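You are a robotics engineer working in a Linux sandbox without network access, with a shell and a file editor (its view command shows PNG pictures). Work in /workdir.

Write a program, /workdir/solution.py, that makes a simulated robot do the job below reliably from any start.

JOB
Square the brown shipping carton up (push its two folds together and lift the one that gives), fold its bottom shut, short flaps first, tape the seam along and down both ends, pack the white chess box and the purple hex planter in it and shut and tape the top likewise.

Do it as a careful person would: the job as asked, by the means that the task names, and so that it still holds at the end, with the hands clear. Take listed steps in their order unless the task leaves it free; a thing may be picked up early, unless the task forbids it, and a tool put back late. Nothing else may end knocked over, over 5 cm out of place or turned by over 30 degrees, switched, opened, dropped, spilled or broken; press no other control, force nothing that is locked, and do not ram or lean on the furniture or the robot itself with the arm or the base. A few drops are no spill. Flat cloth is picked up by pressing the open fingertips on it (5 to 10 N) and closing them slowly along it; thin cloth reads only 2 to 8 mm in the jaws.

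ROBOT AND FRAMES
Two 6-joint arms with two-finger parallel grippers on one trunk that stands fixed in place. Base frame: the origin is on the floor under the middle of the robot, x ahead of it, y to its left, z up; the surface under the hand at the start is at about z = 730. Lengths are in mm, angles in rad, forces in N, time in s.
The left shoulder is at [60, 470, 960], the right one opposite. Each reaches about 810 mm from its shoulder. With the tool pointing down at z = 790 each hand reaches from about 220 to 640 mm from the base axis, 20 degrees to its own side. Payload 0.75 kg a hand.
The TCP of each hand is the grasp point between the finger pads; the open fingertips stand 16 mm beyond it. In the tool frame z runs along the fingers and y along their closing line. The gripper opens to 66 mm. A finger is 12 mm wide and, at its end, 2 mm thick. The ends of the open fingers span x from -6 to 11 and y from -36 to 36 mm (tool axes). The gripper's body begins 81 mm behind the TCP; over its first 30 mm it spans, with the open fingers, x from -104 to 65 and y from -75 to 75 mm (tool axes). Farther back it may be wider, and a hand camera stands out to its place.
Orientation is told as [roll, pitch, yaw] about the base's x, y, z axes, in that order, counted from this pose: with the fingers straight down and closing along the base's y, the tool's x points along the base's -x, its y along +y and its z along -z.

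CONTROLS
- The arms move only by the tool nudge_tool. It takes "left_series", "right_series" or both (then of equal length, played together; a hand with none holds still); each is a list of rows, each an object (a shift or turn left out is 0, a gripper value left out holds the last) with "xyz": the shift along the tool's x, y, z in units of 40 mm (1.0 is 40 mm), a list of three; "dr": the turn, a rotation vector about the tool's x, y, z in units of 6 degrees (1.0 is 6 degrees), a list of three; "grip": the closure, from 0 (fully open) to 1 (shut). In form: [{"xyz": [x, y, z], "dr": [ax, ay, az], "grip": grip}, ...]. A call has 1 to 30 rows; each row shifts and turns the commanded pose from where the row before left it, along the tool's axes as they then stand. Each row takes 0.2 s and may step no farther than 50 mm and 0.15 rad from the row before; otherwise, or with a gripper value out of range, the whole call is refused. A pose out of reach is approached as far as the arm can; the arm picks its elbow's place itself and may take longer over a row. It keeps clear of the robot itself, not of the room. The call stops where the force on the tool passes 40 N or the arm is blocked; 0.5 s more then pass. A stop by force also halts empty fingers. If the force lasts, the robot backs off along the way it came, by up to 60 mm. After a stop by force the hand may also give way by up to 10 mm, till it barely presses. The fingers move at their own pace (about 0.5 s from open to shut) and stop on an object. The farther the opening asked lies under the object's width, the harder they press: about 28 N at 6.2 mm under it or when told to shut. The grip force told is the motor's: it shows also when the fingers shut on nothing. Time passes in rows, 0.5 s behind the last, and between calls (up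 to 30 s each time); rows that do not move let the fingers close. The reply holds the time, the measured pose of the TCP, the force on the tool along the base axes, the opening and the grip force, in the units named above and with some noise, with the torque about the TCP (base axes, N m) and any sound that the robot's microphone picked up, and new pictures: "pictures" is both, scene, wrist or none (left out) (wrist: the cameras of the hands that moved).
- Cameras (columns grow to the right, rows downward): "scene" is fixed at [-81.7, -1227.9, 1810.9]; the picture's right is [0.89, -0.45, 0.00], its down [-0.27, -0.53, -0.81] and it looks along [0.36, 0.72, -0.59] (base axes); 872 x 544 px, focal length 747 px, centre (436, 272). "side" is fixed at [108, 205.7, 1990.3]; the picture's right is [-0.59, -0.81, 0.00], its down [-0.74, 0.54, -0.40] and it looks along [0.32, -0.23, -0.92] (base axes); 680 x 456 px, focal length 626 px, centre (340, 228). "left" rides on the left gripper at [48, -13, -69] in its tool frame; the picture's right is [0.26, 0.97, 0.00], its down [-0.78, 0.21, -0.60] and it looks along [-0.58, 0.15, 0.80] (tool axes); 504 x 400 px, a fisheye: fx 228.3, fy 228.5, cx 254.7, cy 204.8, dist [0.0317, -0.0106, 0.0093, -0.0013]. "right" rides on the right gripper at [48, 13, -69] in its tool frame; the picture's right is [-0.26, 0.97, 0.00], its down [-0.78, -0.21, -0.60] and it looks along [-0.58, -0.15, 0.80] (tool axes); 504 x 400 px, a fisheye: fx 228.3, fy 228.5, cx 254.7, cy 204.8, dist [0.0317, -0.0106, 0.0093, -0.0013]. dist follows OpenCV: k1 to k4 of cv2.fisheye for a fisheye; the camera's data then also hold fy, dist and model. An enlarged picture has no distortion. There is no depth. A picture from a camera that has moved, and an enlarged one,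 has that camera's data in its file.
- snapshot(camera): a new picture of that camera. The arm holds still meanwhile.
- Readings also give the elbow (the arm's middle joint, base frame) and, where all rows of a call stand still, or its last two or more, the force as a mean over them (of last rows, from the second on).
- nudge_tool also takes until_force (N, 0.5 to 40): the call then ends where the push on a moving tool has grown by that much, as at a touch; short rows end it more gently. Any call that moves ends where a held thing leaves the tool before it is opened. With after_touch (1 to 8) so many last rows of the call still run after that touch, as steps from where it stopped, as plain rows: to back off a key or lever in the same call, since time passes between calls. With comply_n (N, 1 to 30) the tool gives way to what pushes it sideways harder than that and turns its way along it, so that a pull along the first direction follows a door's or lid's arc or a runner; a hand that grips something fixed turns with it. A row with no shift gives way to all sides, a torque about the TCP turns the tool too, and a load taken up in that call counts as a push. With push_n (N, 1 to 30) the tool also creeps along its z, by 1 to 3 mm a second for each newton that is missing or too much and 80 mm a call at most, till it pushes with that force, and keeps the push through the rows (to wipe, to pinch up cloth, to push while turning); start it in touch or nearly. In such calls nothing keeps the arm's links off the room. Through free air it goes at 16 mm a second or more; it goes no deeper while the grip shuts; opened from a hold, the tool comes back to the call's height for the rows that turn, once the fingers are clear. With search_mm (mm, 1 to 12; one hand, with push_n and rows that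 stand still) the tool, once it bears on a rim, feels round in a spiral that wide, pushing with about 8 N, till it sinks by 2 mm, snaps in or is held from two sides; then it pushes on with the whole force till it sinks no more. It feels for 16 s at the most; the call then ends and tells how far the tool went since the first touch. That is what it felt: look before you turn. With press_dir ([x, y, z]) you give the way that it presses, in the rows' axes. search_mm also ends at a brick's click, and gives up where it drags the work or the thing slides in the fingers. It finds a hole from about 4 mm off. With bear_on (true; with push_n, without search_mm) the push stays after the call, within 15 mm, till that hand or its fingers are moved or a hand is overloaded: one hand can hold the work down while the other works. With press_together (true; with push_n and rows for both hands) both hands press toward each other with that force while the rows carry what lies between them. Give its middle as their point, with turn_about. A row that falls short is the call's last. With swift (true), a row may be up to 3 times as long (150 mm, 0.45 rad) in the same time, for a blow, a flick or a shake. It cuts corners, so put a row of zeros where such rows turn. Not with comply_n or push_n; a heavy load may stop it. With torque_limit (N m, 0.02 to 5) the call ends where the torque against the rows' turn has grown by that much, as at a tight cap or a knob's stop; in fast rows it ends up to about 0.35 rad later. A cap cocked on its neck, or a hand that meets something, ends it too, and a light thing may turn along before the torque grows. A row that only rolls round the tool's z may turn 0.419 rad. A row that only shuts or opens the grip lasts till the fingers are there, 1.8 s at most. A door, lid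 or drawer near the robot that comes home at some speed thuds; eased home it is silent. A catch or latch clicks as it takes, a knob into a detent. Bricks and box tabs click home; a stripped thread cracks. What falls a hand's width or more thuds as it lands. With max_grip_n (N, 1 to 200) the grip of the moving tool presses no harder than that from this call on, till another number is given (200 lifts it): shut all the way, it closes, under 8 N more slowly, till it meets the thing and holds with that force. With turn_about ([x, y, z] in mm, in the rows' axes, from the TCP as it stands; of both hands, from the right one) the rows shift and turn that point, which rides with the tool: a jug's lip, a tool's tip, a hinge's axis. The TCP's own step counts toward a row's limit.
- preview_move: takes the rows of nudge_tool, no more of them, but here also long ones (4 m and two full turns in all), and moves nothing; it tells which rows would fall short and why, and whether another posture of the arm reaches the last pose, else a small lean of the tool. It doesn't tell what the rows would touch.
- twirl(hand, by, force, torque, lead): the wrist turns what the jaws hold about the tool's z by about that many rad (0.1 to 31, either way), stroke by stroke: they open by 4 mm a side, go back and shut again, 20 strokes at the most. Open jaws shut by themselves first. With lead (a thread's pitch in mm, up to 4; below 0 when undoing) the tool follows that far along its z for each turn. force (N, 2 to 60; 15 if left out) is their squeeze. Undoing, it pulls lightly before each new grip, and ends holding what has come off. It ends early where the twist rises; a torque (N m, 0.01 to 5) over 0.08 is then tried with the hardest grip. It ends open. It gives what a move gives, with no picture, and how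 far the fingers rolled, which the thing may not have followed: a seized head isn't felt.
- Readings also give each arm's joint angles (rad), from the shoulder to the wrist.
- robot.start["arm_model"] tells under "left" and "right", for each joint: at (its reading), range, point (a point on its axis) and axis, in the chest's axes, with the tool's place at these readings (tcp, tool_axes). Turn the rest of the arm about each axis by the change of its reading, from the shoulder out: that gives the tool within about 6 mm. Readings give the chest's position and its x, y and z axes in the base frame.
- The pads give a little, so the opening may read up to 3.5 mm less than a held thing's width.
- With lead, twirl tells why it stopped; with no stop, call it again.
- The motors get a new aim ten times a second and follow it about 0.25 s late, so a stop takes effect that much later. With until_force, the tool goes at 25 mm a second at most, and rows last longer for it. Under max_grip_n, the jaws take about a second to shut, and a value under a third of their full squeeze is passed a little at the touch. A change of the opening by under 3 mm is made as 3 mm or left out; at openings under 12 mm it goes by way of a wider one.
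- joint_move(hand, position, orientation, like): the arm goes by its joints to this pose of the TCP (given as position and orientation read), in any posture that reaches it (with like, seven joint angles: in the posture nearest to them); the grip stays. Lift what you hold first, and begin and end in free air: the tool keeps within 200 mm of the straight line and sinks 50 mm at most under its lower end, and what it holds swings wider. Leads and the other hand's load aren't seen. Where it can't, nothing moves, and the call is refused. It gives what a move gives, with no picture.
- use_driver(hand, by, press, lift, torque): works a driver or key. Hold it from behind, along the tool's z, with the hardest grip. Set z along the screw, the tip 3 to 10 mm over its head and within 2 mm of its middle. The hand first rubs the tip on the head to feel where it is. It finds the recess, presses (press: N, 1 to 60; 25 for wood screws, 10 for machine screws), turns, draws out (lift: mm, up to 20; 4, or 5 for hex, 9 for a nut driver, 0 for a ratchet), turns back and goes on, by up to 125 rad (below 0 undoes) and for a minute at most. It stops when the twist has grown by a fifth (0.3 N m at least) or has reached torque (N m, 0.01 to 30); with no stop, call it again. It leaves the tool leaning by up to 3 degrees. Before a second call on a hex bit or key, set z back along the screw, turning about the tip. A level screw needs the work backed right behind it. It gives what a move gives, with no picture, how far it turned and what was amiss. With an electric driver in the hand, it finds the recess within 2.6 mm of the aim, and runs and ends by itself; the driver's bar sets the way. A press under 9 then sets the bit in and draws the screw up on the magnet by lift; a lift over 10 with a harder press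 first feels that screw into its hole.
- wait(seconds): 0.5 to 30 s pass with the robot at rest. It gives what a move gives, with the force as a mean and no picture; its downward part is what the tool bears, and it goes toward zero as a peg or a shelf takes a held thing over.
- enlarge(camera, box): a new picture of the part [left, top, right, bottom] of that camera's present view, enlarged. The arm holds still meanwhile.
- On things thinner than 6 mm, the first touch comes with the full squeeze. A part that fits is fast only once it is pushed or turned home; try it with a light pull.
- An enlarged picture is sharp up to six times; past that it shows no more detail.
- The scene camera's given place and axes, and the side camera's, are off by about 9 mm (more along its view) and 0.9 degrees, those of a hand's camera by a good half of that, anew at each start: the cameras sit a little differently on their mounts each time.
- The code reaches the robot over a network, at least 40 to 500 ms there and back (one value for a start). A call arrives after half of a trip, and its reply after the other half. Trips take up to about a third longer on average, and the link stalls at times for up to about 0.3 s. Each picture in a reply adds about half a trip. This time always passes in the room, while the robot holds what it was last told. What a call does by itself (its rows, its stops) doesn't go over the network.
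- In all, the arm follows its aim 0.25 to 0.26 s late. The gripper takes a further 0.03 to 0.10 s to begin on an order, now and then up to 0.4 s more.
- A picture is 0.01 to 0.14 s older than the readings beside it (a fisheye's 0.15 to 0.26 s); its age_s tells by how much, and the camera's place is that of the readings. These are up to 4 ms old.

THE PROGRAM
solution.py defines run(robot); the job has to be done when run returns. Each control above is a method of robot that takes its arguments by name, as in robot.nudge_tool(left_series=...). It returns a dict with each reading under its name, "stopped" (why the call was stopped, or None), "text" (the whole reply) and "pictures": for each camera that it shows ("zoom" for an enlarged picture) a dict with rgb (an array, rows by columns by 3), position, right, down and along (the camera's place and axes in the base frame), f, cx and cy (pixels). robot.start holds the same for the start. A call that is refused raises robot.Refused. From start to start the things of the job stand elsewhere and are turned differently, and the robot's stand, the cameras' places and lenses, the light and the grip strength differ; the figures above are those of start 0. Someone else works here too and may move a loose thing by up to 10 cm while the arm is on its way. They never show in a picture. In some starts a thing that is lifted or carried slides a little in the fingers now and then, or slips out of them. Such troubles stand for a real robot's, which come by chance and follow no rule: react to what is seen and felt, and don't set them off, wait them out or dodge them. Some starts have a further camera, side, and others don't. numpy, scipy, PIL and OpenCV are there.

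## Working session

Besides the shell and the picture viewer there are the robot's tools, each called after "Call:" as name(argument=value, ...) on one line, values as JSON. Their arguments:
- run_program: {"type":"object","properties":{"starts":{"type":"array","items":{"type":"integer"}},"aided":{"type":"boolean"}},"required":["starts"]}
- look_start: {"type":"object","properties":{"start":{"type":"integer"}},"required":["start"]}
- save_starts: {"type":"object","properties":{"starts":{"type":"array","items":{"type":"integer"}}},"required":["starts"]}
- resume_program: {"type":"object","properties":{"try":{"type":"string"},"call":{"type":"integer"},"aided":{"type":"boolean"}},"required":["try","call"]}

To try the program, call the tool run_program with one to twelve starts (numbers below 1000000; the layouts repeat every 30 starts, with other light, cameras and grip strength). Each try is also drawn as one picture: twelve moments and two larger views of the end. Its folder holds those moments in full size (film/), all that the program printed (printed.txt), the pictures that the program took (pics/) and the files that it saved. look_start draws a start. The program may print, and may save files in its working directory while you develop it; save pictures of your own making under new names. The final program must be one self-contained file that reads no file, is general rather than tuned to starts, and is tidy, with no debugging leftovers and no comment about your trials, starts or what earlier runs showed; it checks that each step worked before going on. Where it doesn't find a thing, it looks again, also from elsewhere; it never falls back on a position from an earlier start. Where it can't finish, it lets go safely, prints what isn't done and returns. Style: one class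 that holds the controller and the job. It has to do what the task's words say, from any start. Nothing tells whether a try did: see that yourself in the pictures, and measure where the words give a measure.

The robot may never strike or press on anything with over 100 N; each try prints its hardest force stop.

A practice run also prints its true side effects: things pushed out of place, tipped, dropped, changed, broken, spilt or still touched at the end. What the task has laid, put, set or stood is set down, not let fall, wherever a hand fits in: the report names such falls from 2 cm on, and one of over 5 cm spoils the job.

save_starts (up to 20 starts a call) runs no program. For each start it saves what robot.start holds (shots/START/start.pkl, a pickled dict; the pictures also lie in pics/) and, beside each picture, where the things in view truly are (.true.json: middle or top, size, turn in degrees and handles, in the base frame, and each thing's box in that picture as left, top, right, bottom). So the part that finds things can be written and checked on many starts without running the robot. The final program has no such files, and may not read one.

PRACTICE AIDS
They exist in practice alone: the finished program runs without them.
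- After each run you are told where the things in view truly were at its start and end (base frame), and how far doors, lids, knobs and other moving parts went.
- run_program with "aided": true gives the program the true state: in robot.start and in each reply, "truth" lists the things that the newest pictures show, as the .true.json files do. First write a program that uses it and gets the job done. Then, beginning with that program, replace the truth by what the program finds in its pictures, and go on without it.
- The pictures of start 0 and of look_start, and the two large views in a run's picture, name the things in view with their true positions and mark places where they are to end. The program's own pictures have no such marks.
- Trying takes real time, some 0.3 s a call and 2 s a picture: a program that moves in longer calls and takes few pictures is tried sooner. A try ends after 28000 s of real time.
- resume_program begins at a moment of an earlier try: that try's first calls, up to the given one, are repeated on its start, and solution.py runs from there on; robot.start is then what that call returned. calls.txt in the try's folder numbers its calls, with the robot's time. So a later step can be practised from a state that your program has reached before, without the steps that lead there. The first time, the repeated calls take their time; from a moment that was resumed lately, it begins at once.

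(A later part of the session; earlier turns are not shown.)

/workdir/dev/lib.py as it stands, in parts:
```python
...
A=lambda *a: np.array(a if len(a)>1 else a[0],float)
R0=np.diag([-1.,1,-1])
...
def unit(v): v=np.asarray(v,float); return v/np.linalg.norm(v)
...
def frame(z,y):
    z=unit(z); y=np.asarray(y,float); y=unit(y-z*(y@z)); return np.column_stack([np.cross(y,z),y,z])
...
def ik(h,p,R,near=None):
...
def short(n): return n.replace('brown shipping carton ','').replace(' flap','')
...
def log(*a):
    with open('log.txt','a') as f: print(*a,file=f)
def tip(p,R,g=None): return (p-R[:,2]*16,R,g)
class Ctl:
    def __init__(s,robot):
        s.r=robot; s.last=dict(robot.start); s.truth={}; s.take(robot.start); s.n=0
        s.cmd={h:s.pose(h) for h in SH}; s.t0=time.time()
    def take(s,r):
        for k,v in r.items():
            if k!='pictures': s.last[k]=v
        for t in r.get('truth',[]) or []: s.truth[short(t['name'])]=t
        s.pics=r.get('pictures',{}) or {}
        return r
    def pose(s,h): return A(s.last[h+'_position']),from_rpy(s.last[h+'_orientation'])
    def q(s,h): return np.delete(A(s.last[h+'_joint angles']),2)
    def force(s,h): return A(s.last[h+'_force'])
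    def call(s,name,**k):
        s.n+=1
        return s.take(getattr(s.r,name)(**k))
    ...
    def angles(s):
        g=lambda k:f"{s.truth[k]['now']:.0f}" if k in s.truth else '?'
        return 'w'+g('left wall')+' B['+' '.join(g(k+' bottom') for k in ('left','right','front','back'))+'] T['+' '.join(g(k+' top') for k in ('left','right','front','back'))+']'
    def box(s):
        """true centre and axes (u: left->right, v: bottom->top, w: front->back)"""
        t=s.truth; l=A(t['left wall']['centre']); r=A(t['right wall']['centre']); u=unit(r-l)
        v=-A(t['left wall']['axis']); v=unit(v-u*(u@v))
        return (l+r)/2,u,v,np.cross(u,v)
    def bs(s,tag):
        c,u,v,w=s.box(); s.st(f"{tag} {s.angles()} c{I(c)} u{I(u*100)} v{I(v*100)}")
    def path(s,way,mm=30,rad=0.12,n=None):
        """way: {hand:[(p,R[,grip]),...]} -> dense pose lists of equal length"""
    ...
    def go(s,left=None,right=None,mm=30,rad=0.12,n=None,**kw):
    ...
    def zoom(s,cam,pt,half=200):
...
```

Call:
run_program(starts=[29], aided=true)

```text
start 29: the program ran to its end; ended at 93 s after 31 calls; force stops 0; side effects: none; picture: runs/007_start29/film.png
truly, at the start (base frame, mm): white chess box middle [481.0, 171.0, 749.0], turned 139.0 degrees; brown shipping carton inside top [384.0, -79.0, 803.0], turned -98.0 degrees; purple hex planter middle [409.0, 283.0, 751.0], turned 148.0 degrees; brown shipping carton left bottom flap middle [351.0, -39.0, 738.0], turned to 0.0 degrees (shut 90.0, open 0.0); brown shipping carton front bottom flap middle [342.0, -73.0, 732.0], turned to 0.0 degrees (shut 90.0, open 0.0); brown shipping carton back bottom flap middle [323.0, -212.0, 741.0], turned to 0.0 degrees (shut 90.0, open 0.0); brown shipping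 carton left wall middle [433.0, -50.0, 738.0], turned to 2.0 degrees (shut 90.0, open 0.0); brown shipping carton right bottom flap middle [322.0, -247.0, 734.0], turned to -0.0 degrees (shut 90.0, open 0.0); brown shipping carton back wall middle [409.0, -223.0, 741.0], turned to 178.0 degrees (shut 90.0, open 0.0); brown shipping carton right wall middle [404.0, -258.0, 734.0], turned to 2.0 degrees (shut 90.0, open 0.0); brown shipping carton left top flap middle [514.0, -61.0, 738.0], turned to 0.0 degrees (shut 90.0, open 0.0); brown shipping carton front top flap middle [513.0, -97.0, 732.0], turned to 0.0 degrees (shut 90.0, open 0.0); brown shipping carton back top flap middle [494.0, -235.0, 741.0], turned to 0.0 degrees (shut 90.0, open 0.0); brown shipping carton right top flap middle [486.0, -270.0, 734.0], turned to -0.0 degrees (shut 90.0, open 0.0)
truly, at the end (base frame, mm): white chess box middle [555.0, 286.0, 749.0], turned 123.0 degrees; brown shipping carton inside top [438.0, 90.0, 803.0], turned -98.0 degrees; purple hex planter middle [409.0, 283.0, 751.0], turned 148.0 degrees; brown shipping carton left wall middle [493.0, 158.0, 797.0], turned to 62.8 degrees (shut 90.0, open 0.0); brown shipping carton left bottom flap middle [411.0, 170.0, 797.0], turned to -0.0 degrees (shut 90.0, open 0.0); brown shipping carton left top flap middle [574.0, 147.0, 797.0], turned to -0.0 degrees (shut 90.0, open 0.0); brown shipping carton front bottom flap middle [397.0, 96.0, 732.0], turned to 0.3 degrees (shut 90.0, open 0.0); brown shipping carton front top flap middle [568.0, 72.0, 732.0], turned to 0.0 degrees (shut 90.0, open 0.0); brown shipping carton right wall middle [463.0, -53.0, 795.0], turned to 62.8 degrees (shut 90.0, open 0.0); brown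 shipping carton right bottom flap middle [381.0, -41.0, 795.0], turned to -0.0 degrees (shut 90.0, open 0.0); brown shipping carton right top flap middle [545.0, -64.0, 795.0], turned to -0.0 degrees (shut 90.0, open 0.0); brown shipping carton back wall middle [474.0, 21.0, 860.0], turned to 117.2 degrees (shut 90.0, open 0.0); brown shipping carton back bottom flap middle [388.0, 33.0, 860.0], turned to 0.0 degrees (shut 90.0, open 0.0); brown shipping carton back top flap middle [559.0, 9.0, 860.0], turned to 0.0 degrees (shut 90.0, open 0.0); carton leaflet middle [762.0, -161.0, 863.0], turned -83.0 degrees; blue tape gun middle [596.0, -486.0, 759.0], turned 4.0 degrees
truly, parts that move: brown shipping carton left bottom flap turns from 90 (shut) to 0 (open) degrees: 0 at the start, 0 to 0 on the way, -0 at the end; brown shipping carton front bottom flap turns from 90 (shut) to 0 (open) degrees: 0 at the start, 0 to 0.3 on the way, 0.3 at the end; brown shipping carton back bottom flap turns from 90 (shut) to 0 (open) degrees: 0 at the start, 0 to 0 on the way, 0 at the end; brown shipping carton left wall turns from 90 (shut) to 0 (open) degrees: 2 at the start, 2 to 111.8 on the way, 62.8 at the end; brown shipping carton right bottom flap turns from 90 (shut) to 0 (open) degrees: -0 at the start, -0 to -0 on the way, -0 at the end; brown shipping carton back wall turns from 90 (shut) to 0 (open) degrees: 178 at the start, 68.2 to 178 on the way, 117.2 at the end; brown shipping carton right wall turns from 90 (shut) to 0 (open) degrees: 2 at the start, 2 to 111.8 on the way, 62.8 at the end; brown shipping carton left top flap turns from 90 (shut) to 0 (open) degrees: 0 at the start, 0 to 0 on the way, -0 at the end
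```

```bash
cd /workdir; tools/lg | sed 's/B\[.*\] c/c/'
```

```text
[4 t=13.5] arc w112 c(438,-72,799) u(-18,-98,1) v(98,-18,0) |l p(449,26,749) e(6,3,6) F(-8,8,8) |r p(417,-161,875) e(-1,-4,2) F(-8,-6,2) 
[5 t=15.7] left off w111 c(438,-69,799) u(-18,-98,1) v(98,-18,0) |l p(448,86,756) e(-5,-7,-7) F(8,-6,-6) |r p(417,-160,875) e(-1,-3,2) F(-5,-4,2) 
[6 t=16.9] arc 115 w99 c(444,-47,803) u(-14,-99,0) v(99,-14,0) |l p(448,86,756) e(-5,-6,-7) F(8,-6,-8) |r p(419,-158,851) e(-4,0,2) F(-6,-4,4) 
[7 t=18.1] arc 125 w88 c(446,-28,818) u(-15,-98,14) v(99,-15,0) |l p(451,89,757) e(-2,-3,-6) F(6,-3,-6) |r p(425,-144,840) e(-1,-4,1) F(-6,-6,3) 
[8 t=20.6] off1 w58 c(441,-68,793) u(-14,-99,-1) v(99,-14,0) |l p(451,89,757) e(-2,-3,-6) F(5,-3,-5) |r p(414,-195,904) e(-1,4,-5) F(8,4,-4) 
[9 t=23.0] off2 w58 c(441,-68,793) u(-14,-99,-1) v(99,-14,0) |l p(451,89,758) e(-2,-3,-6) F(5,-3,-4) |r p(392,-321,870) e(0,5,-2) F(6,2,-3) 
[10 t=26.6] wait w58 c(441,-68,793) u(-14,-99,-1) v(99,-14,0) |l p(451,89,758) e(-2,-3,-5) F(4,-2,-4) |r p(391,-321,870) e(-1,5,-2) F(7,2,-3) 
[12 t=34.3] arc w110 c(457,-18,800) u(-16,-99,0) v(99,-16,0) |l p(477,84,756) e(16,8,12) F(-4,9,10) |r p(437,-106,878) e(1,-3,6) F(-7,-6,4) 
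[13 t=36.5] left off w110 c(457,-18,800) u(-16,-99,0) v(99,-16,0) |l p(468,139,758) e(-3,-7,-6) F(9,-6,-6) |r p(437,-106,878) e(2,-2,5) F(-5,-5,2) 
[14 t=37.7] arc 115 w88 c(463,14,804) u(-14,-99,0) v(99,-14,0) |l p(468,139,758) e(-3,-6,-6) F(7,-5,-4) |r p(439,-105,853) e(-3,1,4) F(-4,-3,3) 
[15 t=38.9] arc 125 w88 c(464,24,816) u(-14,-98,13) v(99,-15,0) |l p(470,142,759) e(-1,-3,-5) F(6,-2,-5) |r p(446,-93,840) e(0,-4,1) F(-8,-7,2) 
[16 t=40.0] arc 135 w70 c(466,36,847) u(-14,-90,41) v(99,-15,0) |l p(473,145,759) e(2,0,-4) F(7,-2,-4) |r p(449,-77,827) e(1,-4,1) F(-8,-6,4) 
[17 t=42.6] off1 w63 c(461,-6,796) u(-14,-99,-1) v(99,-14,0) |l p(472,144,760) e(1,-1,-4) F(5,-2,-4) |r p(438,-129,891) e(0,3,-5) F(8,5,-4) 
[18 t=45.2] off2 w61 c(461,-8,795) u(-14,-99,-1) v(99,-14,0) |l p(471,144,760) e(1,-1,-4) F(5,-2,-4) |r p(415,-271,869) e(-1,4,-3) F(8,2,-4) 
[19 t=48.8] wait w61 c(461,-8,795) u(-14,-99,-1) v(99,-14,0) |l p(471,144,760) e(0,-2,-4) F(4,-2,-4) |r p(414,-271,869) e(-1,4,-3) F(6,2,-3) 
[21 t=56.7] arc w112 c(474,40,798) u(-16,-99,0) v(99,-16,0) |l p(495,140,756) e(14,6,12) F(-6,7,11) |r p(457,-50,874) e(1,-5,1) F(-8,-8,3) 
[22 t=58.9] left off w112 c(474,41,798) u(-16,-99,0) v(99,-16,0) |l p(488,196,758) e(-2,-8,-5) F(8,-4,-6) |r p(457,-49,874) e(1,-3,1) F(-6,-7,2) 
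[23 t=60.1] arc 115 w89 c(480,72,804) u(-14,-99,0) v(99,-14,0) |l p(488,197,758) e(-3,-7,-5) F(9,-2,-7) |r p(458,-47,852) e(-2,2,3) F(-4,-2,3) 
[24 t=61.3] arc 125 w89 c(480,82,816) u(-14,-98,12) v(99,-15,0) |l p(489,199,759) e(-1,-4,-5) F(8,-2,-5) |r p(465,-36,839) e(2,-5,0) F(-9,-8,2) 
[25 t=62.5] arc 135 w88 c(487,100,830) u(-15,-95,27) v(99,-16,0) |l p(493,206,759) e(3,3,-4) F(8,1,-6) |r p(474,-25,825) e(9,-10,-1) F(-9,-12,3) 
[26 t=63.6] arc 145 w62 c(488,88,839) u(-14,-93,34) v(99,-15,0) |l p(496,211,760) e(6,7,-4) F(8,3,-5) |r p(475,-12,810) e(8,-10,0) F(-12,-16,6) 
[27 t=66.2] off1 w69 c(479,68,814) u(-15,-98,12) v(99,-15,0) |l p(491,202,760) e(0,-2,-3) F(6,0,-4) |r p(458,-58,871) e(0,3,-10) F(8,7,-5) 
[28 t=69.0] off2 w63 c(478,52,796) u(-14,-99,-1) v(99,-14,0) |l p(491,202,760) e(0,-2,-3) F(5,-1,-2) |r p(432,-214,866) e(0,4,-6) F(9,4,-4) 
[29 t=72.6] wait w63 c(478,52,796) u(-14,-99,-1) v(99,-14,0) |l p(490,201,760) e(-1,-2,-3) F(4,-1,-3) |r p(431,-214,866) e(-1,4,-5) F(8,3,-3) 
[30 t=93.1] wait w63 c(478,52,796) u(-14,-99,-1) v(99,-14,0) |l p(489,200,761) e(-1,-3,-2) F(1,0,-1) |r p(431,-215,867) e(-2,3,-4) F(3,1,-2) 
```

```bash
cd /workdir; cat > solution.py <<'E'
import sys; sys.path.insert(0,'/workdir/dev')
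from lib import *
def geo(c):
    t=c.truth
    Cp=A(t['right wall']['pivot']); v=-A(t['left wall']['axis']); v[2]=0; v=unit(v); u=np.cross(v,Z)
    C=A(Cp[0],Cp[1],730); return C,u,v,t['left wall']['now']
def run(robot):
    c=Ctl(robot)
    C,u,v,a0=geo(c); B=C+u*142; Aa=C-u*212
    RL=frame(u*np.sin(0.87)-Z*np.cos(0.87),v)
    def RR(t): return frame(-u*np.sin(t)-Z*np.cos(t),-u*np.cos(t)+Z*np.sin(t))
    def low(p,t=0.87): R=RR(t); return tip(p+R[:,1]*34,R,0)
    c.go(left=tip(Aa-u*25+Z*80,RL,0),right=low(B+u*30+Z*80))
    c.go(left=tip(Aa-u*25+Z*3,RL,0),right=low(B+u*30+Z*1),mm=15); c.bs('down')
    for d in (10,20,30):
        c.go(left=tip(Aa+u*d+Z*3,RL,0),right=low(B-u*d+Z*1),mm=10); c.bs('push')
    c.zoom('scene',B+Z*30,120)
    for z in (15,30,45):
        c.go(right=low(B-u*30+Z*z),mm=10); c.bs('lift')
    def vee(a,t,d=0):
        Bc=C+u*(140*np.cos(a*D)-d)+Z*(4+140*np.sin(a*D)); R=RR(t)
        dep=min(33/np.tan(a*D/2),45)
        return tip(Bc+R[:,2]*(dep-4),R,0)
    for a in (45,60,75,90,105):
        c.go(left=tip(Aa+u*5+Z*3,RL,0),right=vee(a,min(0.87,np.pi/2-a*D/2),5),mm=10); c.bs(f'arc {a}')
    c.zoom('side',C+Z*30,200)
    for top in (135,145):
        c.go(left=(c.cmd['left'][0]-u*50+Z*70,None),mm=10); c.bs('left off')
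        c.go(left=(c.cmd['left'][0]-u*70+Z*50,None),mm=20)
        for a in np.arange(115,top+1,10):
            c.go(right=vee(a,np.pi/2-a*D/2),mm=10); c.bs(f'arc {a}')
        c.zoom('side',C+Z*30,200)
        c.go(right=[vee(a,np.pi/2-a*D/2) for a in (125,110,95)],mm=10); c.bs('back')
        c.go(right=(c.cmd['right'][0]+u*60+Z*70,None),mm=10); c.bs('off1')
        c.call('wait',seconds=3); c.bs('wait')
        break
E
```

```text
(no output)
```

Call:
run_program(starts=[29], aided=true)

```text
start 29: the program ran to its end; ended at 35 s after 24 calls; force stops 0; side effects: none; picture: runs/008_start29/film.png
truly, at the start (base frame, mm): white chess box middle [481.0, 171.0, 749.0], turned 139.0 degrees; brown shipping carton inside top [384.0, -79.0, 803.0], turned -98.0 degrees; purple hex planter middle [409.0, 283.0, 751.0], turned 148.0 degrees; brown shipping carton left bottom flap middle [351.0, -39.0, 738.0], turned to 0.0 degrees (shut 90.0, open 0.0); brown shipping carton front bottom flap middle [342.0, -73.0, 732.0], turned to 0.0 degrees (shut 90.0, open 0.0); brown shipping carton back bottom flap middle [323.0, -212.0, 741.0], turned to 0.0 degrees (shut 90.0, open 0.0); brown shipping carton left wall middle [433.0, -50.0, 738.0], turned to 2.0 degrees (shut 90.0, open 0.0); brown shipping carton right bottom flap middle [322.0, -247.0, 734.0], turned to -0.0 degrees (shut 90.0, open 0.0); brown shipping carton back wall middle [409.0, -223.0, 741.0], turned to 178.0 degrees (shut 90.0, open 0.0); brown shipping carton right wall middle [404.0, -258.0, 734.0], turned to 2.0 degrees (shut 90.0, open 0.0); brown shipping carton left top flap middle [514.0, -61.0, 738.0], turned to 0.0 degrees (shut 90.0, open 0.0); brown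 shipping carton front top flap middle [513.0, -97.0, 732.0], turned to 0.0 degrees (shut 90.0, open 0.0); brown shipping carton back top flap middle [494.0, -235.0, 741.0], turned to 0.0 degrees (shut 90.0, open 0.0); brown shipping carton right top flap middle [486.0, -270.0, 734.0], turned to -0.0 degrees (shut 90.0, open 0.0)
truly, at the end (base frame, mm): white chess box middle [508.0, 196.0, 749.0], turned 150.0 degrees; brown shipping carton inside top [420.0, 56.0, 803.0], turned -100.0 degrees; purple hex planter middle [409.0, 283.0, 751.0], turned 148.0 degrees; brown shipping carton left wall middle [470.0, 83.0, 738.0], turned to 2.0 degrees (shut 90.0, open 0.0); brown shipping carton left bottom flap middle [389.0, 97.0, 738.0], turned to 0.1 degrees (shut 90.0, open 0.0); brown shipping carton left top flap middle [551.0, 68.0, 738.0], turned to 0.1 degrees (shut 90.0, open 0.0); brown shipping carton front bottom flap middle [379.0, 64.0, 732.0], turned to 0.1 degrees (shut 90.0, open 0.0); brown shipping carton front top flap middle [549.0, 33.0, 732.0], turned to 0.1 degrees (shut 90.0, open 0.0); brown shipping carton right wall middle [433.0, -124.0, 734.0], turned to 2.0 degrees (shut 90.0, open 0.0); brown shipping carton right bottom flap middle [352.0, -109.0, 734.0], turned to 0.0 degrees (shut 90.0, open 0.0); brown shipping carton back wall middle [439.0, -89.0, 741.0], turned to 178.0 degrees (shut 90.0, open 0.0); brown shipping carton right top flap middle [514.0, -138.0, 734.0], turned to 0.0 degrees (shut 90.0, open 0.0); brown shipping carton back bottom flap middle [354.0, -74.0, 740.0], turned to 0.3 degrees (shut 90.0, open 0.0); brown shipping carton back top flap middle [524.0, -105.0, 740.0], turned to 0.3 degrees (shut 90.0,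 open 0.0); carton leaflet middle [762.0, -161.0, 863.0], turned -83.0 degrees; blue tape gun middle [596.0, -486.0, 759.0], turned 4.0 degrees
truly, parts that move: brown shipping carton left bottom flap turns from 90 (shut) to 0 (open) degrees: 0 at the start, 0 to 0.1 on the way, 0.1 at the end; brown shipping carton front bottom flap turns from 90 (shut) to 0 (open) degrees: 0 at the start, 0 to 0.1 on the way, 0.1 at the end; brown shipping carton back bottom flap turns from 90 (shut) to 0 (open) degrees: 0 at the start, 0 to 0.3 on the way, 0.3 at the end; brown shipping carton left wall turns from 90 (shut) to 0 (open) degrees: 2 at the start, 2 to 2.1 on the way, 2 at the end; brown shipping carton right bottom flap turns from 90 (shut) to 0 (open) degrees: -0 at the start, -0 to -0 on the way, 0 at the end; brown shipping carton back wall turns from 90 (shut) to 0 (open) degrees: 178 at the start, 177.9 to 178 on the way, 178 at the end; brown shipping carton right wall turns from 90 (shut) to 0 (open) degrees: 2 at the start, 2 to 2.1 on the way, 2 at the end; brown shipping carton left top flap turns from 90 (shut) to 0 (open) degrees: 0 at the start, 0 to 0.1 on the way, 0.1 at the end
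```

```bash
cd /workdir; tools/lg | sed 's/B\[.*\] c/c/'; tools/mont.py L zoom -w 400
```

```text
[2 t=5.6] down w2 c(418,-154,736) u(-14,-99,-2) v(99,-14,0) |l p(453,50,766) e(6,-8,23) F(-8,7,21) |r p(387,-345,769) e(-3,5,2) F(-5,0,5) 
[3 t=7.0] push w2 c(422,-152,736) u(-14,-99,-2) v(99,-14,0) |l p(450,30,749) e(7,7,6) F(-12,14,11) |r p(396,-314,768) e(0,-4,1) F(-6,-8,6) 
[4 t=7.7] push w2 c(426,-161,744) u(-14,-99,2) v(99,-14,0) |l p(454,22,749) e(12,9,6) F(-8,10,8) |r p(396,-302,769) e(-1,-2,1) F(-6,-2,4) 
[5 t=8.5] push w2 c(426,-172,751) u(-13,-99,7) v(99,-13,0) |l p(450,10,750) e(10,7,6) F(-9,10,8) |r p(397,-291,769) e(-2,-1,2) F(-5,-3,4) 
[7 t=9.6] lift w2 c(424,-174,756) u(-12,-99,10) v(99,-12,0) |l p(448,8,750) e(8,4,6) F(-8,9,8) |r p(397,-288,777) e(-1,2,-5) F(4,-1,-7) 
[8 t=10.6] lift w2 c(425,-174,764) u(-11,-98,14) v(99,-12,0) |l p(448,7,749) e(7,4,6) F(-7,9,6) |r p(398,-288,791) e(0,2,-5) F(5,0,-7) 
[9 t=11.6] lift w2 c(424,-175,771) u(-11,-98,18) v(99,-11,0) |l p(448,7,749) e(7,3,6) F(-7,8,7) |r p(398,-288,807) e(0,2,-5) F(7,0,-7) 
[10 t=12.7] arc 45 w2 c(422,-162,776) u(-13,-97,21) v(99,-13,0) |l p(443,17,749) e(-1,-11,6) F(9,-9,-1) |r p(397,-262,811) e(-6,1,-6) F(-1,-3,-5) 
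[11 t=14.1] arc 60 w2 c(421,-156,792) u(-13,-94,31) v(99,-14,0) |l p(443,18,749) e(-1,-10,6) F(6,-8,0) |r p(403,-237,832) e(-4,-3,-7) F(-2,-2,-6) 
[12 t=15.5] arc 75 w2 c(431,-142,800) u(-12,-93,36) v(99,-13,0) |l p(451,29,749) e(7,1,5) F(5,0,4) |r p(417,-221,848) e(6,-19,-7) F(-3,-12,0) 
[13 t=16.7] arc 90 w2 c(440,-130,810) u(-11,-90,41) v(99,-12,0) |l p(458,37,749) e(14,9,5) F(4,5,6) |r p(432,-207,862) e(17,-32,-3) F(-4,-21,4) a4 
[14 t=18.0] arc 105 w2 c(454,-114,820) u(-9,-88,47) v(100,-10,0) |l p(468,48,749) e(24,20,5) F(3,10,7) |r p(452,-192,871) e(33,-47,6) F(-11,-30,14) a6 
[16 t=20.5] left off w2 c(438,-70,816) u(-14,-89,44) v(99,-15,0) |l p(450,74,804) e(-1,-3,-9) F(8,-6,-7) |r p(417,-146,865) e(-2,-1,0) F(-7,-4,1) 
[18 t=23.3] arc 115 w2 c(442,-47,814) u(-14,-89,43) v(99,-16,0) |l p(462,143,855) e(1,-4,-8) F(11,-4,-4) |r p(420,-132,859) e(-1,-2,-1) F(-7,-6,1) 
[19 t=24.5] arc 125 w2 c(446,-22,810) u(-16,-90,41) v(99,-17,0) |l p(462,143,855) e(1,-3,-8) F(10,-5,-6) |r p(422,-114,851) e(-2,-3,-1) F(-7,-7,1) 
[20 t=25.6] arc 135 w2 c(455,0,808) u(-17,-90,39) v(98,-18,2) |l p(462,144,856) e(1,-3,-8) F(8,-4,-5) |r p(428,-95,843) e(2,-1,4) F(-7,-7,4) 
[22 t=28.5] back w2 c(452,-20,736) u(-18,-98,-2) v(98,-18,0) |l p(462,144,856) e(1,-3,-8) F(8,-3,-4) |r p(415,-168,861) e(-1,3,-5) F(7,5,-3) 
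[23 t=31.1] off1 w2 c(452,-20,736) u(-18,-98,-2) v(98,-18,0) |l p(461,144,856) e(1,-3,-7) F(8,-3,-5) |r p(407,-226,932) e(0,3,-4) F(8,4,-2) 
[24 t=34.7] wait w2 c(452,-20,736) u(-18,-98,-2) v(98,-18,0) |l p(461,144,856) e(1,-3,-7) F(7,-4,-4) |r p(406,-227,932) e(-1,3,-4) F(7,2,-3) 
/workdir/runs/008_start29 3 (1200, 268)
```

View /workdir/view/a.png

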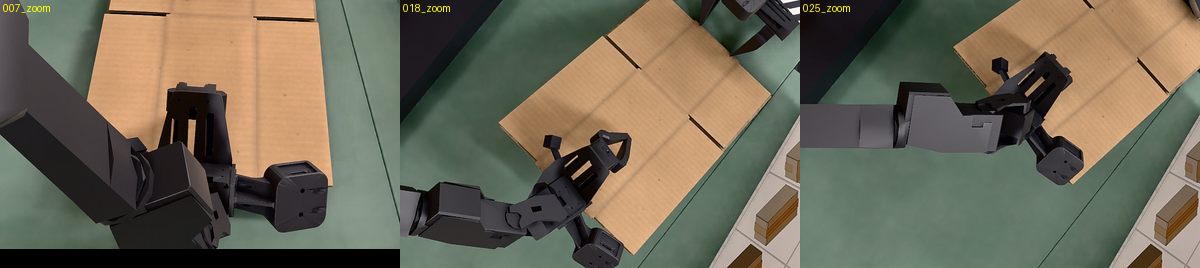

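```bash
cd /workdir; cat > solution.py <<'E'
import sys; sys.path.insert(0,'/workdir/dev')
from lib import *
def geo(c):
    t=c.truth
    Cp=A(t['right wall']['pivot']); v=-A(t['left wall']['axis']); v[2]=0; v=unit(v); u=np.cross(v,Z)
    C=A(Cp[0],Cp[1],730); return C,u,v,t['left wall']['now']
def run(robot):
    c=Ctl(robot)
    tz=lambda h:(c.pose(h)[0]+c.pose(h)[1][:,2]*16)[2]-730
    for tl,tr,g,hl,hr in [(.35,.75,1,0,0),(.35,.75,1,0,3),(.35,.6,1,0,0),(.35,.35,1,0,5),(.35,.35,1,0,0),(.7,.75,1,0,0),(.7,.6,1,0,3),(.35,.75,0,0,0),(.35,.6,0,0,3),(.35,.35,0,0,4),(.15,.15,1,0,7),(.15,.15,0,0,0)]:
        C,u,v,a0=geo(c); B=C+u*140; Aa=C-u*210
        RL=frame(u*np.sin(tl)-Z*np.cos(tl),v)
        RR=frame(-u*np.sin(tr)-Z*np.cos(tr),-v)
        c.go(left=tip(Aa-u*25+Z*30,RL,g),right=tip(B+u*25+Z*30,RR,g))
        c.go(left=tip(Aa-u*25-Z*4,RL,g),right=tip(B+u*25-Z*4,RR,g),mm=15)
        zl,zr=tz('left'),tz('right')
        l=Aa+Z*(zl+hl-3); r=B+Z*(zr+hr-2+(4 if hr else 0))
        c.go(left=tip(l-u*15,RL),right=tip(r+u*15,RR),mm=10)
        c.go(left=tip(l+u*15,RL),right=tip(r-u*15,RR),mm=10)
        o=f"tl{tl} tr{tr} g{g} hr{hr}: touch {zl:.1f} {zr:.1f} at {tz('left'):.1f} {tz('right'):.1f} F{-c.force('right')@-u:.0f} w{geo(c)[3]}"
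        for z in (12,20,30,50):
            if geo(c)[3]>5: break
            c.go(right=tip(r-u*(15+z*.1)+Z*z,RR),mm=10); o+=f" |z{tz('right'):.0f} F{c.force('right')@u:.0f} u{c.box()[1][2]*100:.0f} w{geo(c)[3]}"
        c.go(left=tip(l-u*25+Z*5,RL),right=tip(r+u*25+Z*5,RR),mm=10)
        log(o,' end',geo(c)[3])
E
```

```text
(no output)
```

Call:
run_program(starts=[2], aided=true)

```text
start 2: the program crashed; ended at 0 s after 0 calls; force stops 0; side effects: none; picture: runs/009_start2/film.png
truly, at the start (base frame, mm): brown shipping carton middle [385.0, -88.0, 732.0], turned -100.0 degrees; white chess box middle [536.0, 98.0, 749.0], turned -46.0 degrees; brown shipping carton inside top [341.0, -80.0, 803.0], turned -100.0 degrees; purple hex planter middle [477.0, 228.0, 751.0], turned -63.0 degrees; brown shipping carton back wall middle [361.0, -225.0, 741.0], turned to 178.0 degrees (shut 90.0, open 0.0); brown shipping carton back bottom flap middle [276.0, -211.0, 741.0], turned to 0.0 degrees (shut 90.0, open 0.0); brown shipping carton back top flap middle [447.0, -240.0, 741.0], turned to 0.0 degrees (shut 90.0, open 0.0); brown shipping carton right bottom flap middle [274.0, -246.0, 734.0], turned to -0.0 degrees (shut 90.0, open 0.0); brown shipping carton left wall middle [391.0, -53.0, 738.0], turned to 2.0 degrees (shut 90.0, open 0.0); brown shipping carton front bottom flap middle [300.0, -73.0, 732.0], turned to 0.0 degrees (shut 90.0, open 0.0); brown shipping carton front top flap middle [470.0, -102.0, 732.0], turned to 0.0 degrees (shut 90.0, open 0.0); brown shipping carton left bottom flap middle [310.0, -39.0, 738.0], turned to 0.0 degrees (shut 90.0, open 0.0); brown shipping carton left top flap middle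 [472.0, -67.0, 738.0], turned to 0.0 degrees (shut 90.0, open 0.0); carton leaflet middle [779.0, -173.0, 863.0], turned -94.0 degrees
truly, at the end (base frame, mm): brown shipping carton middle [385.0, -88.0, 732.0], turned -100.0 degrees; white chess box middle [536.0, 98.0, 749.0], turned -46.0 degrees; brown shipping carton inside top [341.0, -80.0, 803.0], turned -100.0 degrees; purple hex planter middle [477.0, 228.0, 751.0], turned -63.0 degrees; brown shipping carton back wall middle [361.0, -225.0, 741.0], turned to 178.0 degrees (shut 90.0, open 0.0); brown shipping carton back bottom flap middle [276.0, -211.0, 741.0], turned to 0.0 degrees (shut 90.0, open 0.0); brown shipping carton back top flap middle [447.0, -240.0, 741.0], turned to 0.0 degrees (shut 90.0, open 0.0); brown shipping carton right bottom flap middle [274.0, -246.0, 734.0], turned to -0.0 degrees (shut 90.0, open 0.0); brown shipping carton left wall middle [391.0, -53.0, 738.0], turned to 2.0 degrees (shut 90.0, open 0.0); brown shipping carton front bottom flap middle [300.0, -73.0, 732.0], turned to 0.0 degrees (shut 90.0, open 0.0); brown shipping carton front top flap middle [470.0, -102.0, 732.0], turned to 0.0 degrees (shut 90.0, open 0.0); brown shipping carton left bottom flap middle [310.0, -39.0, 738.0], turned to 0.0 degrees (shut 90.0, open 0.0); brown shipping carton left top flap middle [472.0, -67.0, 738.0], turned to 0.0 degrees (shut 90.0, open 0.0); carton leaflet middle [779.0, -173.0, 863.0], turned -94.0 degrees
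truly, parts that move: brown shipping carton back wall turns from 90 (shut) to 0 (open) degrees: 178 at the start, 178 to 178 on the way, 178 at the end; brown shipping carton back bottom flap turns from 90 (shut) to 0 (open) degrees: 0 at the start, 0 to 0 on the way, 0 at the end; brown shipping carton back top flap turns from 90 (shut) to 0 (open) degrees: 0 at the start, 0 to 0 on the way, 0 at the end; brown shipping carton right bottom flap turns from 90 (shut) to 0 (open) degrees: -0 at the start, -0 to -0 on the way, -0 at the end; brown shipping carton left wall turns from 90 (shut) to 0 (open) degrees: 2 at the start, 2 to 2 on the way, 2 at the end; brown shipping carton front bottom flap turns from 90 (shut) to 0 (open) degrees: 0 at the start, 0 to 0 on the way, 0 at the end; brown shipping carton front top flap turns from 90 (shut) to 0 (open) degrees: 0 at the start, 0 to 0 on the way, 0 at the end; brown shipping carton left bottom flap turns from 90 (shut) to 0 (open) degrees: 0 at the start, 0 to 0 on the way, 0 at the end
Traceback (most recent call last):
  File "solution.py", line 11, in run
    C,u,v,a0=geo(c); B=C+u*140; Aa=C-u*210
             ~~~^^^
  File "solution.py", line 5, in geo
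    Cp=A(t['right wall']['pivot']); v=-A(t['left wall']['axis']); v[2]=0; v=unit(v); u=np.cross(v,Z)
         ~^^^^^^^^^^^^^^
KeyError: 'right wall'
```

```bash
cd /workdir; tools/lg
```

```text
cat: /workdir/runs/009_start2/log.txt: No such file or directory
```

```bash
cd /workdir; python3 - <<'E'
s=open('dev/lib.py').read()
i=s.index("    def box(s):"); j=s.index("    def bs(s,tag):")
s=s[:i]+'''    def box(s):
        """true centre and axes (u: left->right, v: bottom->top, w: front->back)"""
        return true_box(s.fresh)[:4]
    def theta(s): return true_box(s.fresh)[4]
'''+s[j:]
s=s.replace("        for t in r.get('truth',[]) or []: s.truth[short(t['name'])]=t\n","        for t in r.get('truth',[]) or []: s.truth[short(t['name'])]=t\n        if r.get('truth'): s.fresh={short(t['name']):t for t in r['truth']}\n")
s=s.replace("return 'w'+g('left wall')+","return f'w{s.theta():.0f}'+")
s=s.replace("if k in s.truth else '?'","if k in s.fresh else '?'")
s=s.replace("class Ctl:",'''def true_box(t):
    th=2.
    for k in ('left wall','right wall'):
        if k in t: th=t[k]['now']
    if 'back wall' in t: th=180-t['back wall']['now']
    a=th*D; d=A(np.cos(a),0,np.sin(a)); n=A(-np.sin(a),0,np.cos(a))
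    W={'front':(A(105,0,0),-Z,50.5),'left':(70*d,n,46.6),'right':(210*X+70*d,-n,46.6),'back':(140*d+105*X,Z,50.5)}
    P=[];Q=[]
    for k,(cc,o,hh) in W.items():
        nm='brown shipping carton' if k=='front' else k+' wall'
        if nm in t: P.append(cc+1.9*o); Q.append(t[nm]['centre'])
        for e,sg in (('bottom',-1),('top',1)):
            f=t.get(k+' '+e)
            if f:
                ph=f['now']*D; pv=cc+1.9*o+sg*hh*Y
                P.append(pv); Q.append(f['pivot']); P.append(pv+35.3*(sg*np.cos(ph)*Y-np.sin(ph)*o)); Q.append(f['centre'])
    if len(P)<3: return A(0,0,0),X,Y,Z,th
    P=A(P);Q=A(Q); R=Rot.align_vectors(Q-Q.mean(0),P-P.mean(0))[0].as_matrix()
    return Q.mean(0)+R@(105*X+70*d-P.mean(0)),R[:,0],R[:,1],R[:,2],th
def geo(c):
    cc,u,v,w=c.box(); th=c.theta(); C=cc+105*u-70*(np.cos(th*D)*u+np.sin(th*D)*w); C[2]=730
    v=unit(v*A(1,1,0)); return C,np.cross(v,Z),v,th
class Ctl:''')
open('dev/lib.py','w').write(s)
s=open('solution.py').read()
i=s.index('def geo'); j=s.index('def run'); open('solution.py','w').write(s[:i]+s[j:])
E
python3 - <<'E'
import sys; sys.path.insert(0,'/workdir/dev')
from lib import *
t={short(t['name']):t for t in json.load(open('/workdir/shots/0/pics/000_scene.true.json'))['things']}
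print(true_box(t))
E
```

```text
(array([ 404.48, -159.18,  736.24]), array([-0.55, -0.84,  0.  ]), array([ 0.84, -0.55, -0.  ]), array([0., 0., 1.]), 2.0)
```

Call:
run_program(starts=[2], aided=true)

```text
start 2: the program ran to its end; ended at 154 s after 108 calls; force stops 8, the hardest at 50 N; side effects: none; picture: runs/010_start2/film.png
truly, at the start (base frame, mm): brown shipping carton middle [385.0, -88.0, 732.0], turned -100.0 degrees; white chess box middle [536.0, 98.0, 749.0], turned -46.0 degrees; brown shipping carton inside top [341.0, -80.0, 803.0], turned -100.0 degrees; purple hex planter middle [477.0, 228.0, 751.0], turned -63.0 degrees; brown shipping carton back wall middle [361.0, -225.0, 741.0], turned to 178.0 degrees (shut 90.0, open 0.0); brown shipping carton back bottom flap middle [276.0, -211.0, 741.0], turned to 0.0 degrees (shut 90.0, open 0.0); brown shipping carton back top flap middle [447.0, -240.0, 741.0], turned to 0.0 degrees (shut 90.0, open 0.0); brown shipping carton right bottom flap middle [274.0, -246.0, 734.0], turned to -0.0 degrees (shut 90.0, open 0.0); brown shipping carton left wall middle [391.0, -53.0, 738.0], turned to 2.0 degrees (shut 90.0, open 0.0); brown shipping carton front bottom flap middle [300.0, -73.0, 732.0], turned to 0.0 degrees (shut 90.0, open 0.0); brown shipping carton front top flap middle [470.0, -102.0, 732.0], turned to 0.0 degrees (shut 90.0, open 0.0); brown shipping carton left bottom flap middle [310.0, -39.0, 738.0], turned to 0.0 degrees (shut 90.0, open 0.0); brown shipping carton left top flap middle [472.0, -67.0, 738.0], turned to 0.0 degrees (shut 90.0, open 0.0); carton leaflet middle [779.0, -173.0, 863.0], turned -94.0 degrees
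truly, at the end (base frame, mm): brown shipping carton middle [397.0, -104.0, 732.0], turned -103.0 degrees; white chess box middle [536.0, 98.0, 749.0], turned -46.0 degrees; brown shipping carton inside top [353.0, -94.0, 804.0], turned -103.0 degrees; purple hex planter middle [477.0, 228.0, 751.0], turned -63.0 degrees; brown shipping carton left wall middle [404.0, -70.0, 738.0], turned to 2.0 degrees (shut 90.0, open 0.0); brown shipping carton right wall middle [359.0, -275.0, 734.0], turned to 2.0 degrees (shut 90.0, open 0.0); brown shipping carton left bottom flap middle [324.0, -52.0, 738.0], turned to 0.2 degrees (shut 90.0, open 0.0); brown shipping carton left top flap middle [485.0, -88.0, 738.0], turned to 0.2 degrees (shut 90.0, open 0.0); brown shipping carton right top flap middle [439.0, -293.0, 734.0], turned to -0.1 degrees (shut 90.0, open 0.0); brown shipping carton front bottom flap middle [312.0, -85.0, 732.0], turned to 0.0 degrees (shut 90.0, open 0.0); brown shipping carton right bottom flap middle [278.0, -257.0, 734.0], turned to -0.0 degrees (shut 90.0, open 0.0); brown shipping carton back wall middle [366.0, -241.0, 741.0], turned to 178.0 degrees (shut 90.0, open 0.0); brown shipping carton front top flap middle [481.0, -123.0, 732.0], turned to -0.0 degrees (shut 90.0, open 0.0); brown shipping carton back top flap middle [451.0, -259.0, 740.0], turned to 0.5 degrees (shut 90.0, open 0.0); brown shipping carton back bottom flap middle [282.0, -222.0, 740.0], turned to 0.5 degrees (shut 90.0, open 0.0); blue tape gun middle [618.0, -498.0, 759.0], turned -11.0 degrees
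truly, parts that move: brown shipping carton back wall turns from 90 (shut) to 0 (open) degrees: 178 at the start, 178 to 178 on the way, 178 at the end; brown shipping carton back bottom flap turns from 90 (shut) to 0 (open) degrees: 0 at the start, 0 to 0.5 on the way, 0.5 at the end; brown shipping carton back top flap turns from 90 (shut) to 0 (open) degrees: 0 at the start, 0 to 0.5 on the way, 0.5 at the end; brown shipping carton right bottom flap turns from 90 (shut) to 0 (open) degrees: -0 at the start, -0 to 0.2 on the way, -0 at the end; brown shipping carton left wall turns from 90 (shut) to 0 (open) degrees: 2 at the start, 2 to 2 on the way, 2 at the end; brown shipping carton front bottom flap turns from 90 (shut) to 0 (open) degrees: 0 at the start, 0 to 0 on the way, 0 at the end; brown shipping carton front top flap turns from 90 (shut) to 0 (open) degrees: 0 at the start, 0 to 0 on the way, -0 at the end; brown shipping carton left bottom flap turns from 90 (shut) to 0 (open) degrees: 0 at the start, 0 to 0.2 on the way, 0.2 at the end
```

```bash
cd /workdir; tools/lg
```

```text
tl0.35 tr0.75 g1 hr0: touch 8.6 7.6 at 9.2 7.9 F6 w2.0 |z15 F4 u2 w2.0 |z23 F3 u5 w2.0 |z34 F4 u8 w2.0 |z54 F4 u14 w2.0  end 2.0
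tl0.35 tr0.75 g1 hr3: touch 8.6 7.4 at 9.2 11.5 F7 w2.0 |z21 F-0 u-2 w2.0 |z30 F-1 u-0 w2.0 |z41 F-0 u-0 w2.0 |z61 F-1 u-0 w2.0  end 2.0
tl0.35 tr0.6 g1 hr0: touch 8.6 5.2 at 9.2 5.9 F-1 w2.0 |z10 F2 u-0 w2.0 |z18 F1 u-0 w2.0 |z28 F1 u-0 w2.0 |z48 F0 u-0 w2.0  end 2.0
tl0.35 tr0.35 g1 hr5: touch 9.0 2.0 at 9.6 7.0 F9 w2.0 |z15 F1 u-0 w2.0 |z23 F1 u-0 w2.0 |z33 F1 u-0 w2.0 |z52 F2 u-0 w2.0  end 2.0
tl0.35 tr0.35 g1 hr0: touch 8.8 1.4 at 9.5 1.6 F2 w2.0 |z6 F2 u-0 w2.0 |z14 F2 u-0 w2.0 |z24 F1 u-0 w2.0 |z44 F2 u-0 w2.0  end 2.0
tl0.7 tr0.75 g1 hr0: touch 11.8 7.2 at 12.8 7.3 F-2 w2.0 |z14 F0 u-0 w2.0 |z21 F1 u-0 w2.0 |z32 F0 u-0 w2.0 |z52 F1 u-0 w2.0  end 2.0
tl0.7 tr0.6 g1 hr3: touch 12.4 5.4 at 13.2 6.4 F7 w2.0 |z16 F6 u3 w2.0 |z24 F6 u5 w2.0 |z34 F7 u8 w2.0 |z55 F7 u15 w2.0  end 2.0
tl0.35 tr0.75 g0 hr0: touch 9.0 7.5 at 9.6 8.0 F-0 w2.0 |z13 F2 u0 w2.0 |z21 F0 u0 w2.0 |z32 F-0 u0 w2.0 |z52 F-0 u0 w2.0  end 2.0
tl0.35 tr0.6 g0 hr3: touch 9.6 5.6 at 9.8 6.6 F9 w2.0 |z16 F7 u3 w2.0 |z25 F7 u5 w2.0 |z35 F7 u8 w2.0 |z55 F6 u14 w2.0  end 2.0
tl0.35 tr0.35 g0 hr4: touch 9.3 2.4 at 9.9 7.2 F8 w2.0 |z15 F2 u-0 w2.0 |z24 F-0 u-0 w2.0 |z32 F1 u-0 w2.0 |z53 F2 u-0 w2.0  end 2.0
tl0.15 tr0.15 g1 hr7: touch 5.1 -0.2 at 5.9 9.3 F10 w2.0 |z15 F2 u-0 w2.0 |z23 F2 u-0 w2.0 |z33 F1 u-0 w2.0 |z53 F2 u-0 w2.0  end 2.0
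tl0.15 tr0.15 g0 hr0: touch 4.9 0.8 at 5.7 0.0 F-2 w2.0 |z6 F5 u-0 w2.0 |z13 F4 u2 w2.0 |z23 F4 u5 w2.0 |z43 F4 u11 w2.0  end 2.0
```

```bash
cd /workdir; cat > solution.py <<'E'
import sys; sys.path.insert(0,'/workdir/dev')
from lib import *
def run(robot):
    c=Ctl(robot); cam=robot.start['pictures']['scene']
    c.go(right=(A(300,-560,900),R0))
    p=A(400,60,950); d=unit(p-cam['position']); out=[]
    z=unit(np.cross(d,np.cross(A(0.6,-0.3,-0.6),d)))
    for y,g in ((d,0),(np.cross(d,z),0),(np.cross(d,z),1)):
        R=frame(z,y); log(ik('left',p,R))
        c.go(left=(p,R,g)); c.go(left=(p,R,g),n=3)
        r=c.zoom('scene',p-z*60,130); out.append((r['pictures']['zoom'],c.pose('left')))
        r=c.zoom('scene',p-z*15,55); out.append((r['pictures']['zoom'],c.pose('left')))
    pickle.dump(out,open('hand.pkl','wb'))
E
cat > tools/handgrid.py <<'E'
import sys; sys.path.insert(0,'/workdir/dev')
from lib import *
import cv2, glob
out=pickle.load(open(sorted(glob.glob('/workdir/runs/*/hand.pkl'))[-1],'rb'))
ims=[]
for k,(cam,(p,R)) in enumerate(out):
    ax=0 if k<2 else 1
    big=k%2==0; s=2 if big else 5
    a=np.arange(-125,125,1/s) if big else np.arange(-50,50,1/s); z=np.arange(-210,40,1/s) if big else np.arange(-70,30,1/s)
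    aa,zz=np.meshgrid(a,z); P=p+aa[...,None]*R[:,ax]+zz[...,None]*R[:,2]-cam['position']
    w=P@cam['along']; u=cam['cx']+cam['f']*(P@cam['right'])/w; v=cam['cy']+cam['f']*(P@cam['down'])/w
    im=cv2.remap(cam['rgb'],u.astype('f4'),v.astype('f4'),cv2.INTER_LINEAR); im=(255*(im/255.)**0.55).astype('u1')
    st=50 if big else 10
    for x in range(-200,200,st):
        X_=int((x-a[0])*s); Y_=int((x-z[0])*s); col=(255,0,0) if x==0 else (255,255,0)
        im[::3,X_:X_+1]=col if 0<=X_<500 else im[::3,X_:X_+1]
        if 0<=Y_<500: im[Y_,::3]=col
        cv2.putText(im,str(x),(X_+2,10),0,0.35,(0,0,255)); cv2.putText(im,str(x),(2,Y_-2),0,0.35,(0,0,255))
    ims.append(im)
cv2.imwrite('/workdir/view/a.png',np.vstack([np.hstack(ims[0::2]),np.hstack(ims[1::2])])[...,::-1])
E
```

```text
(no output)
```

Call:
run_program(starts=[29])

```text
start 29: the program ran to its end; ended at 14 s after 13 calls; force stops 0; side effects: none; picture: runs/011_start29/film.png
truly, at the start (base frame, mm): white chess box middle [481.0, 171.0, 749.0], turned 139.0 degrees; brown shipping carton inside top [384.0, -79.0, 803.0], turned -98.0 degrees; purple hex planter middle [409.0, 283.0, 751.0], turned 148.0 degrees; brown shipping carton left bottom flap middle [351.0, -39.0, 738.0], turned to 0.0 degrees (shut 90.0, open 0.0); brown shipping carton front bottom flap middle [342.0, -73.0, 732.0], turned to 0.0 degrees (shut 90.0, open 0.0); brown shipping carton back bottom flap middle [323.0, -212.0, 741.0], turned to 0.0 degrees (shut 90.0, open 0.0); brown shipping carton left wall middle [433.0, -50.0, 738.0], turned to 2.0 degrees (shut 90.0, open 0.0); brown shipping carton right bottom flap middle [322.0, -247.0, 734.0], turned to -0.0 degrees (shut 90.0, open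 0.0); brown shipping carton back wall middle [409.0, -223.0, 741.0], turned to 178.0 degrees (shut 90.0, open 0.0); brown shipping carton right wall middle [404.0, -258.0, 734.0], turned to 2.0 degrees (shut 90.0, open 0.0); brown shipping carton left top flap middle [514.0, -61.0, 738.0], turned to 0.0 degrees (shut 90.0, open 0.0); brown shipping carton front top flap middle [513.0, -97.0, 732.0], turned to 0.0 degrees (shut 90.0, open 0.0); brown shipping carton back top flap middle [494.0, -235.0, 741.0], turned to 0.0 degrees (shut 90.0, open 0.0); brown shipping carton right top flap middle [486.0, -270.0, 734.0], turned to -0.0 degrees (shut 90.0, open 0.0)
truly, at the end (base frame, mm): white chess box middle [481.0, 171.0, 749.0], turned 139.0 degrees; brown shipping carton inside top [384.0, -79.0, 803.0], turned -98.0 degrees; purple hex planter middle [409.0, 283.0, 751.0], turned 148.0 degrees; brown shipping carton left bottom flap middle [351.0, -39.0, 738.0], turned to 0.0 degrees (shut 90.0, open 0.0); brown shipping carton left wall middle [433.0, -50.0, 738.0], turned to 2.0 degrees (shut 90.0, open 0.0); brown shipping carton front bottom flap middle [342.0, -73.0, 732.0], turned to 0.0 degrees (shut 90.0, open 0.0); brown shipping carton left top flap middle [514.0, -61.0, 738.0], turned to 0.0 degrees (shut 90.0, open 0.0); brown shipping carton front top flap middle [513.0, -97.0, 732.0], turned to 0.0 degrees (shut 90.0, open 0.0); brown shipping carton right bottom flap middle [322.0, -247.0, 734.0], turned to -0.0 degrees (shut 90.0, open 0.0); brown shipping carton right wall middle [404.0, -258.0, 734.0], turned to 2.0 degrees (shut 90.0, open 0.0); brown shipping carton back bottom flap middle [323.0, -212.0, 741.0], turned to 0.0 degrees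 (shut 90.0, open 0.0); brown shipping carton back wall middle [409.0, -223.0, 741.0], turned to 178.0 degrees (shut 90.0, open 0.0); blue tape gun middle [596.0, -486.0, 759.0], turned 4.0 degrees; brown shipping carton right top flap middle [486.0, -270.0, 734.0], turned to -0.0 degrees (shut 90.0, open 0.0); brown shipping carton back top flap middle [494.0, -235.0, 741.0], turned to 0.0 degrees (shut 90.0, open 0.0); carton leaflet middle [762.0, -161.0, 863.0], turned -83.0 degrees
truly, parts that move: brown shipping carton left bottom flap turns from 90 (shut) to 0 (open) degrees: 0 at the start, 0 to 0 on the way, 0 at the end; brown shipping carton front bottom flap turns from 90 (shut) to 0 (open) degrees: 0 at the start, 0 to 0 on the way, 0 at the end; brown shipping carton back bottom flap turns from 90 (shut) to 0 (open) degrees: 0 at the start, 0 to 0 on the way, 0 at the end; brown shipping carton left wall turns from 90 (shut) to 0 (open) degrees: 2 at the start, 2 to 2 on the way, 2 at the end; brown shipping carton right bottom flap turns from 90 (shut) to 0 (open) degrees: -0 at the start, -0 to -0 on the way, -0 at the end; brown shipping carton back wall turns from 90 (shut) to 0 (open) degrees: 178 at the start, 178 to 178 on the way, 178 at the end; brown shipping carton right wall turns from 90 (shut) to 0 (open) degrees: 2 at the start, 2 to 2 on the way, 2 at the end; brown shipping carton left top flap turns from 90 (shut) to 0 (open) degrees: 0 at the start, 0 to 0 on the way, 0 at the end
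```

```bash
cd /workdir; python3 tools/handgrid.py
```

```text
(no output)
```

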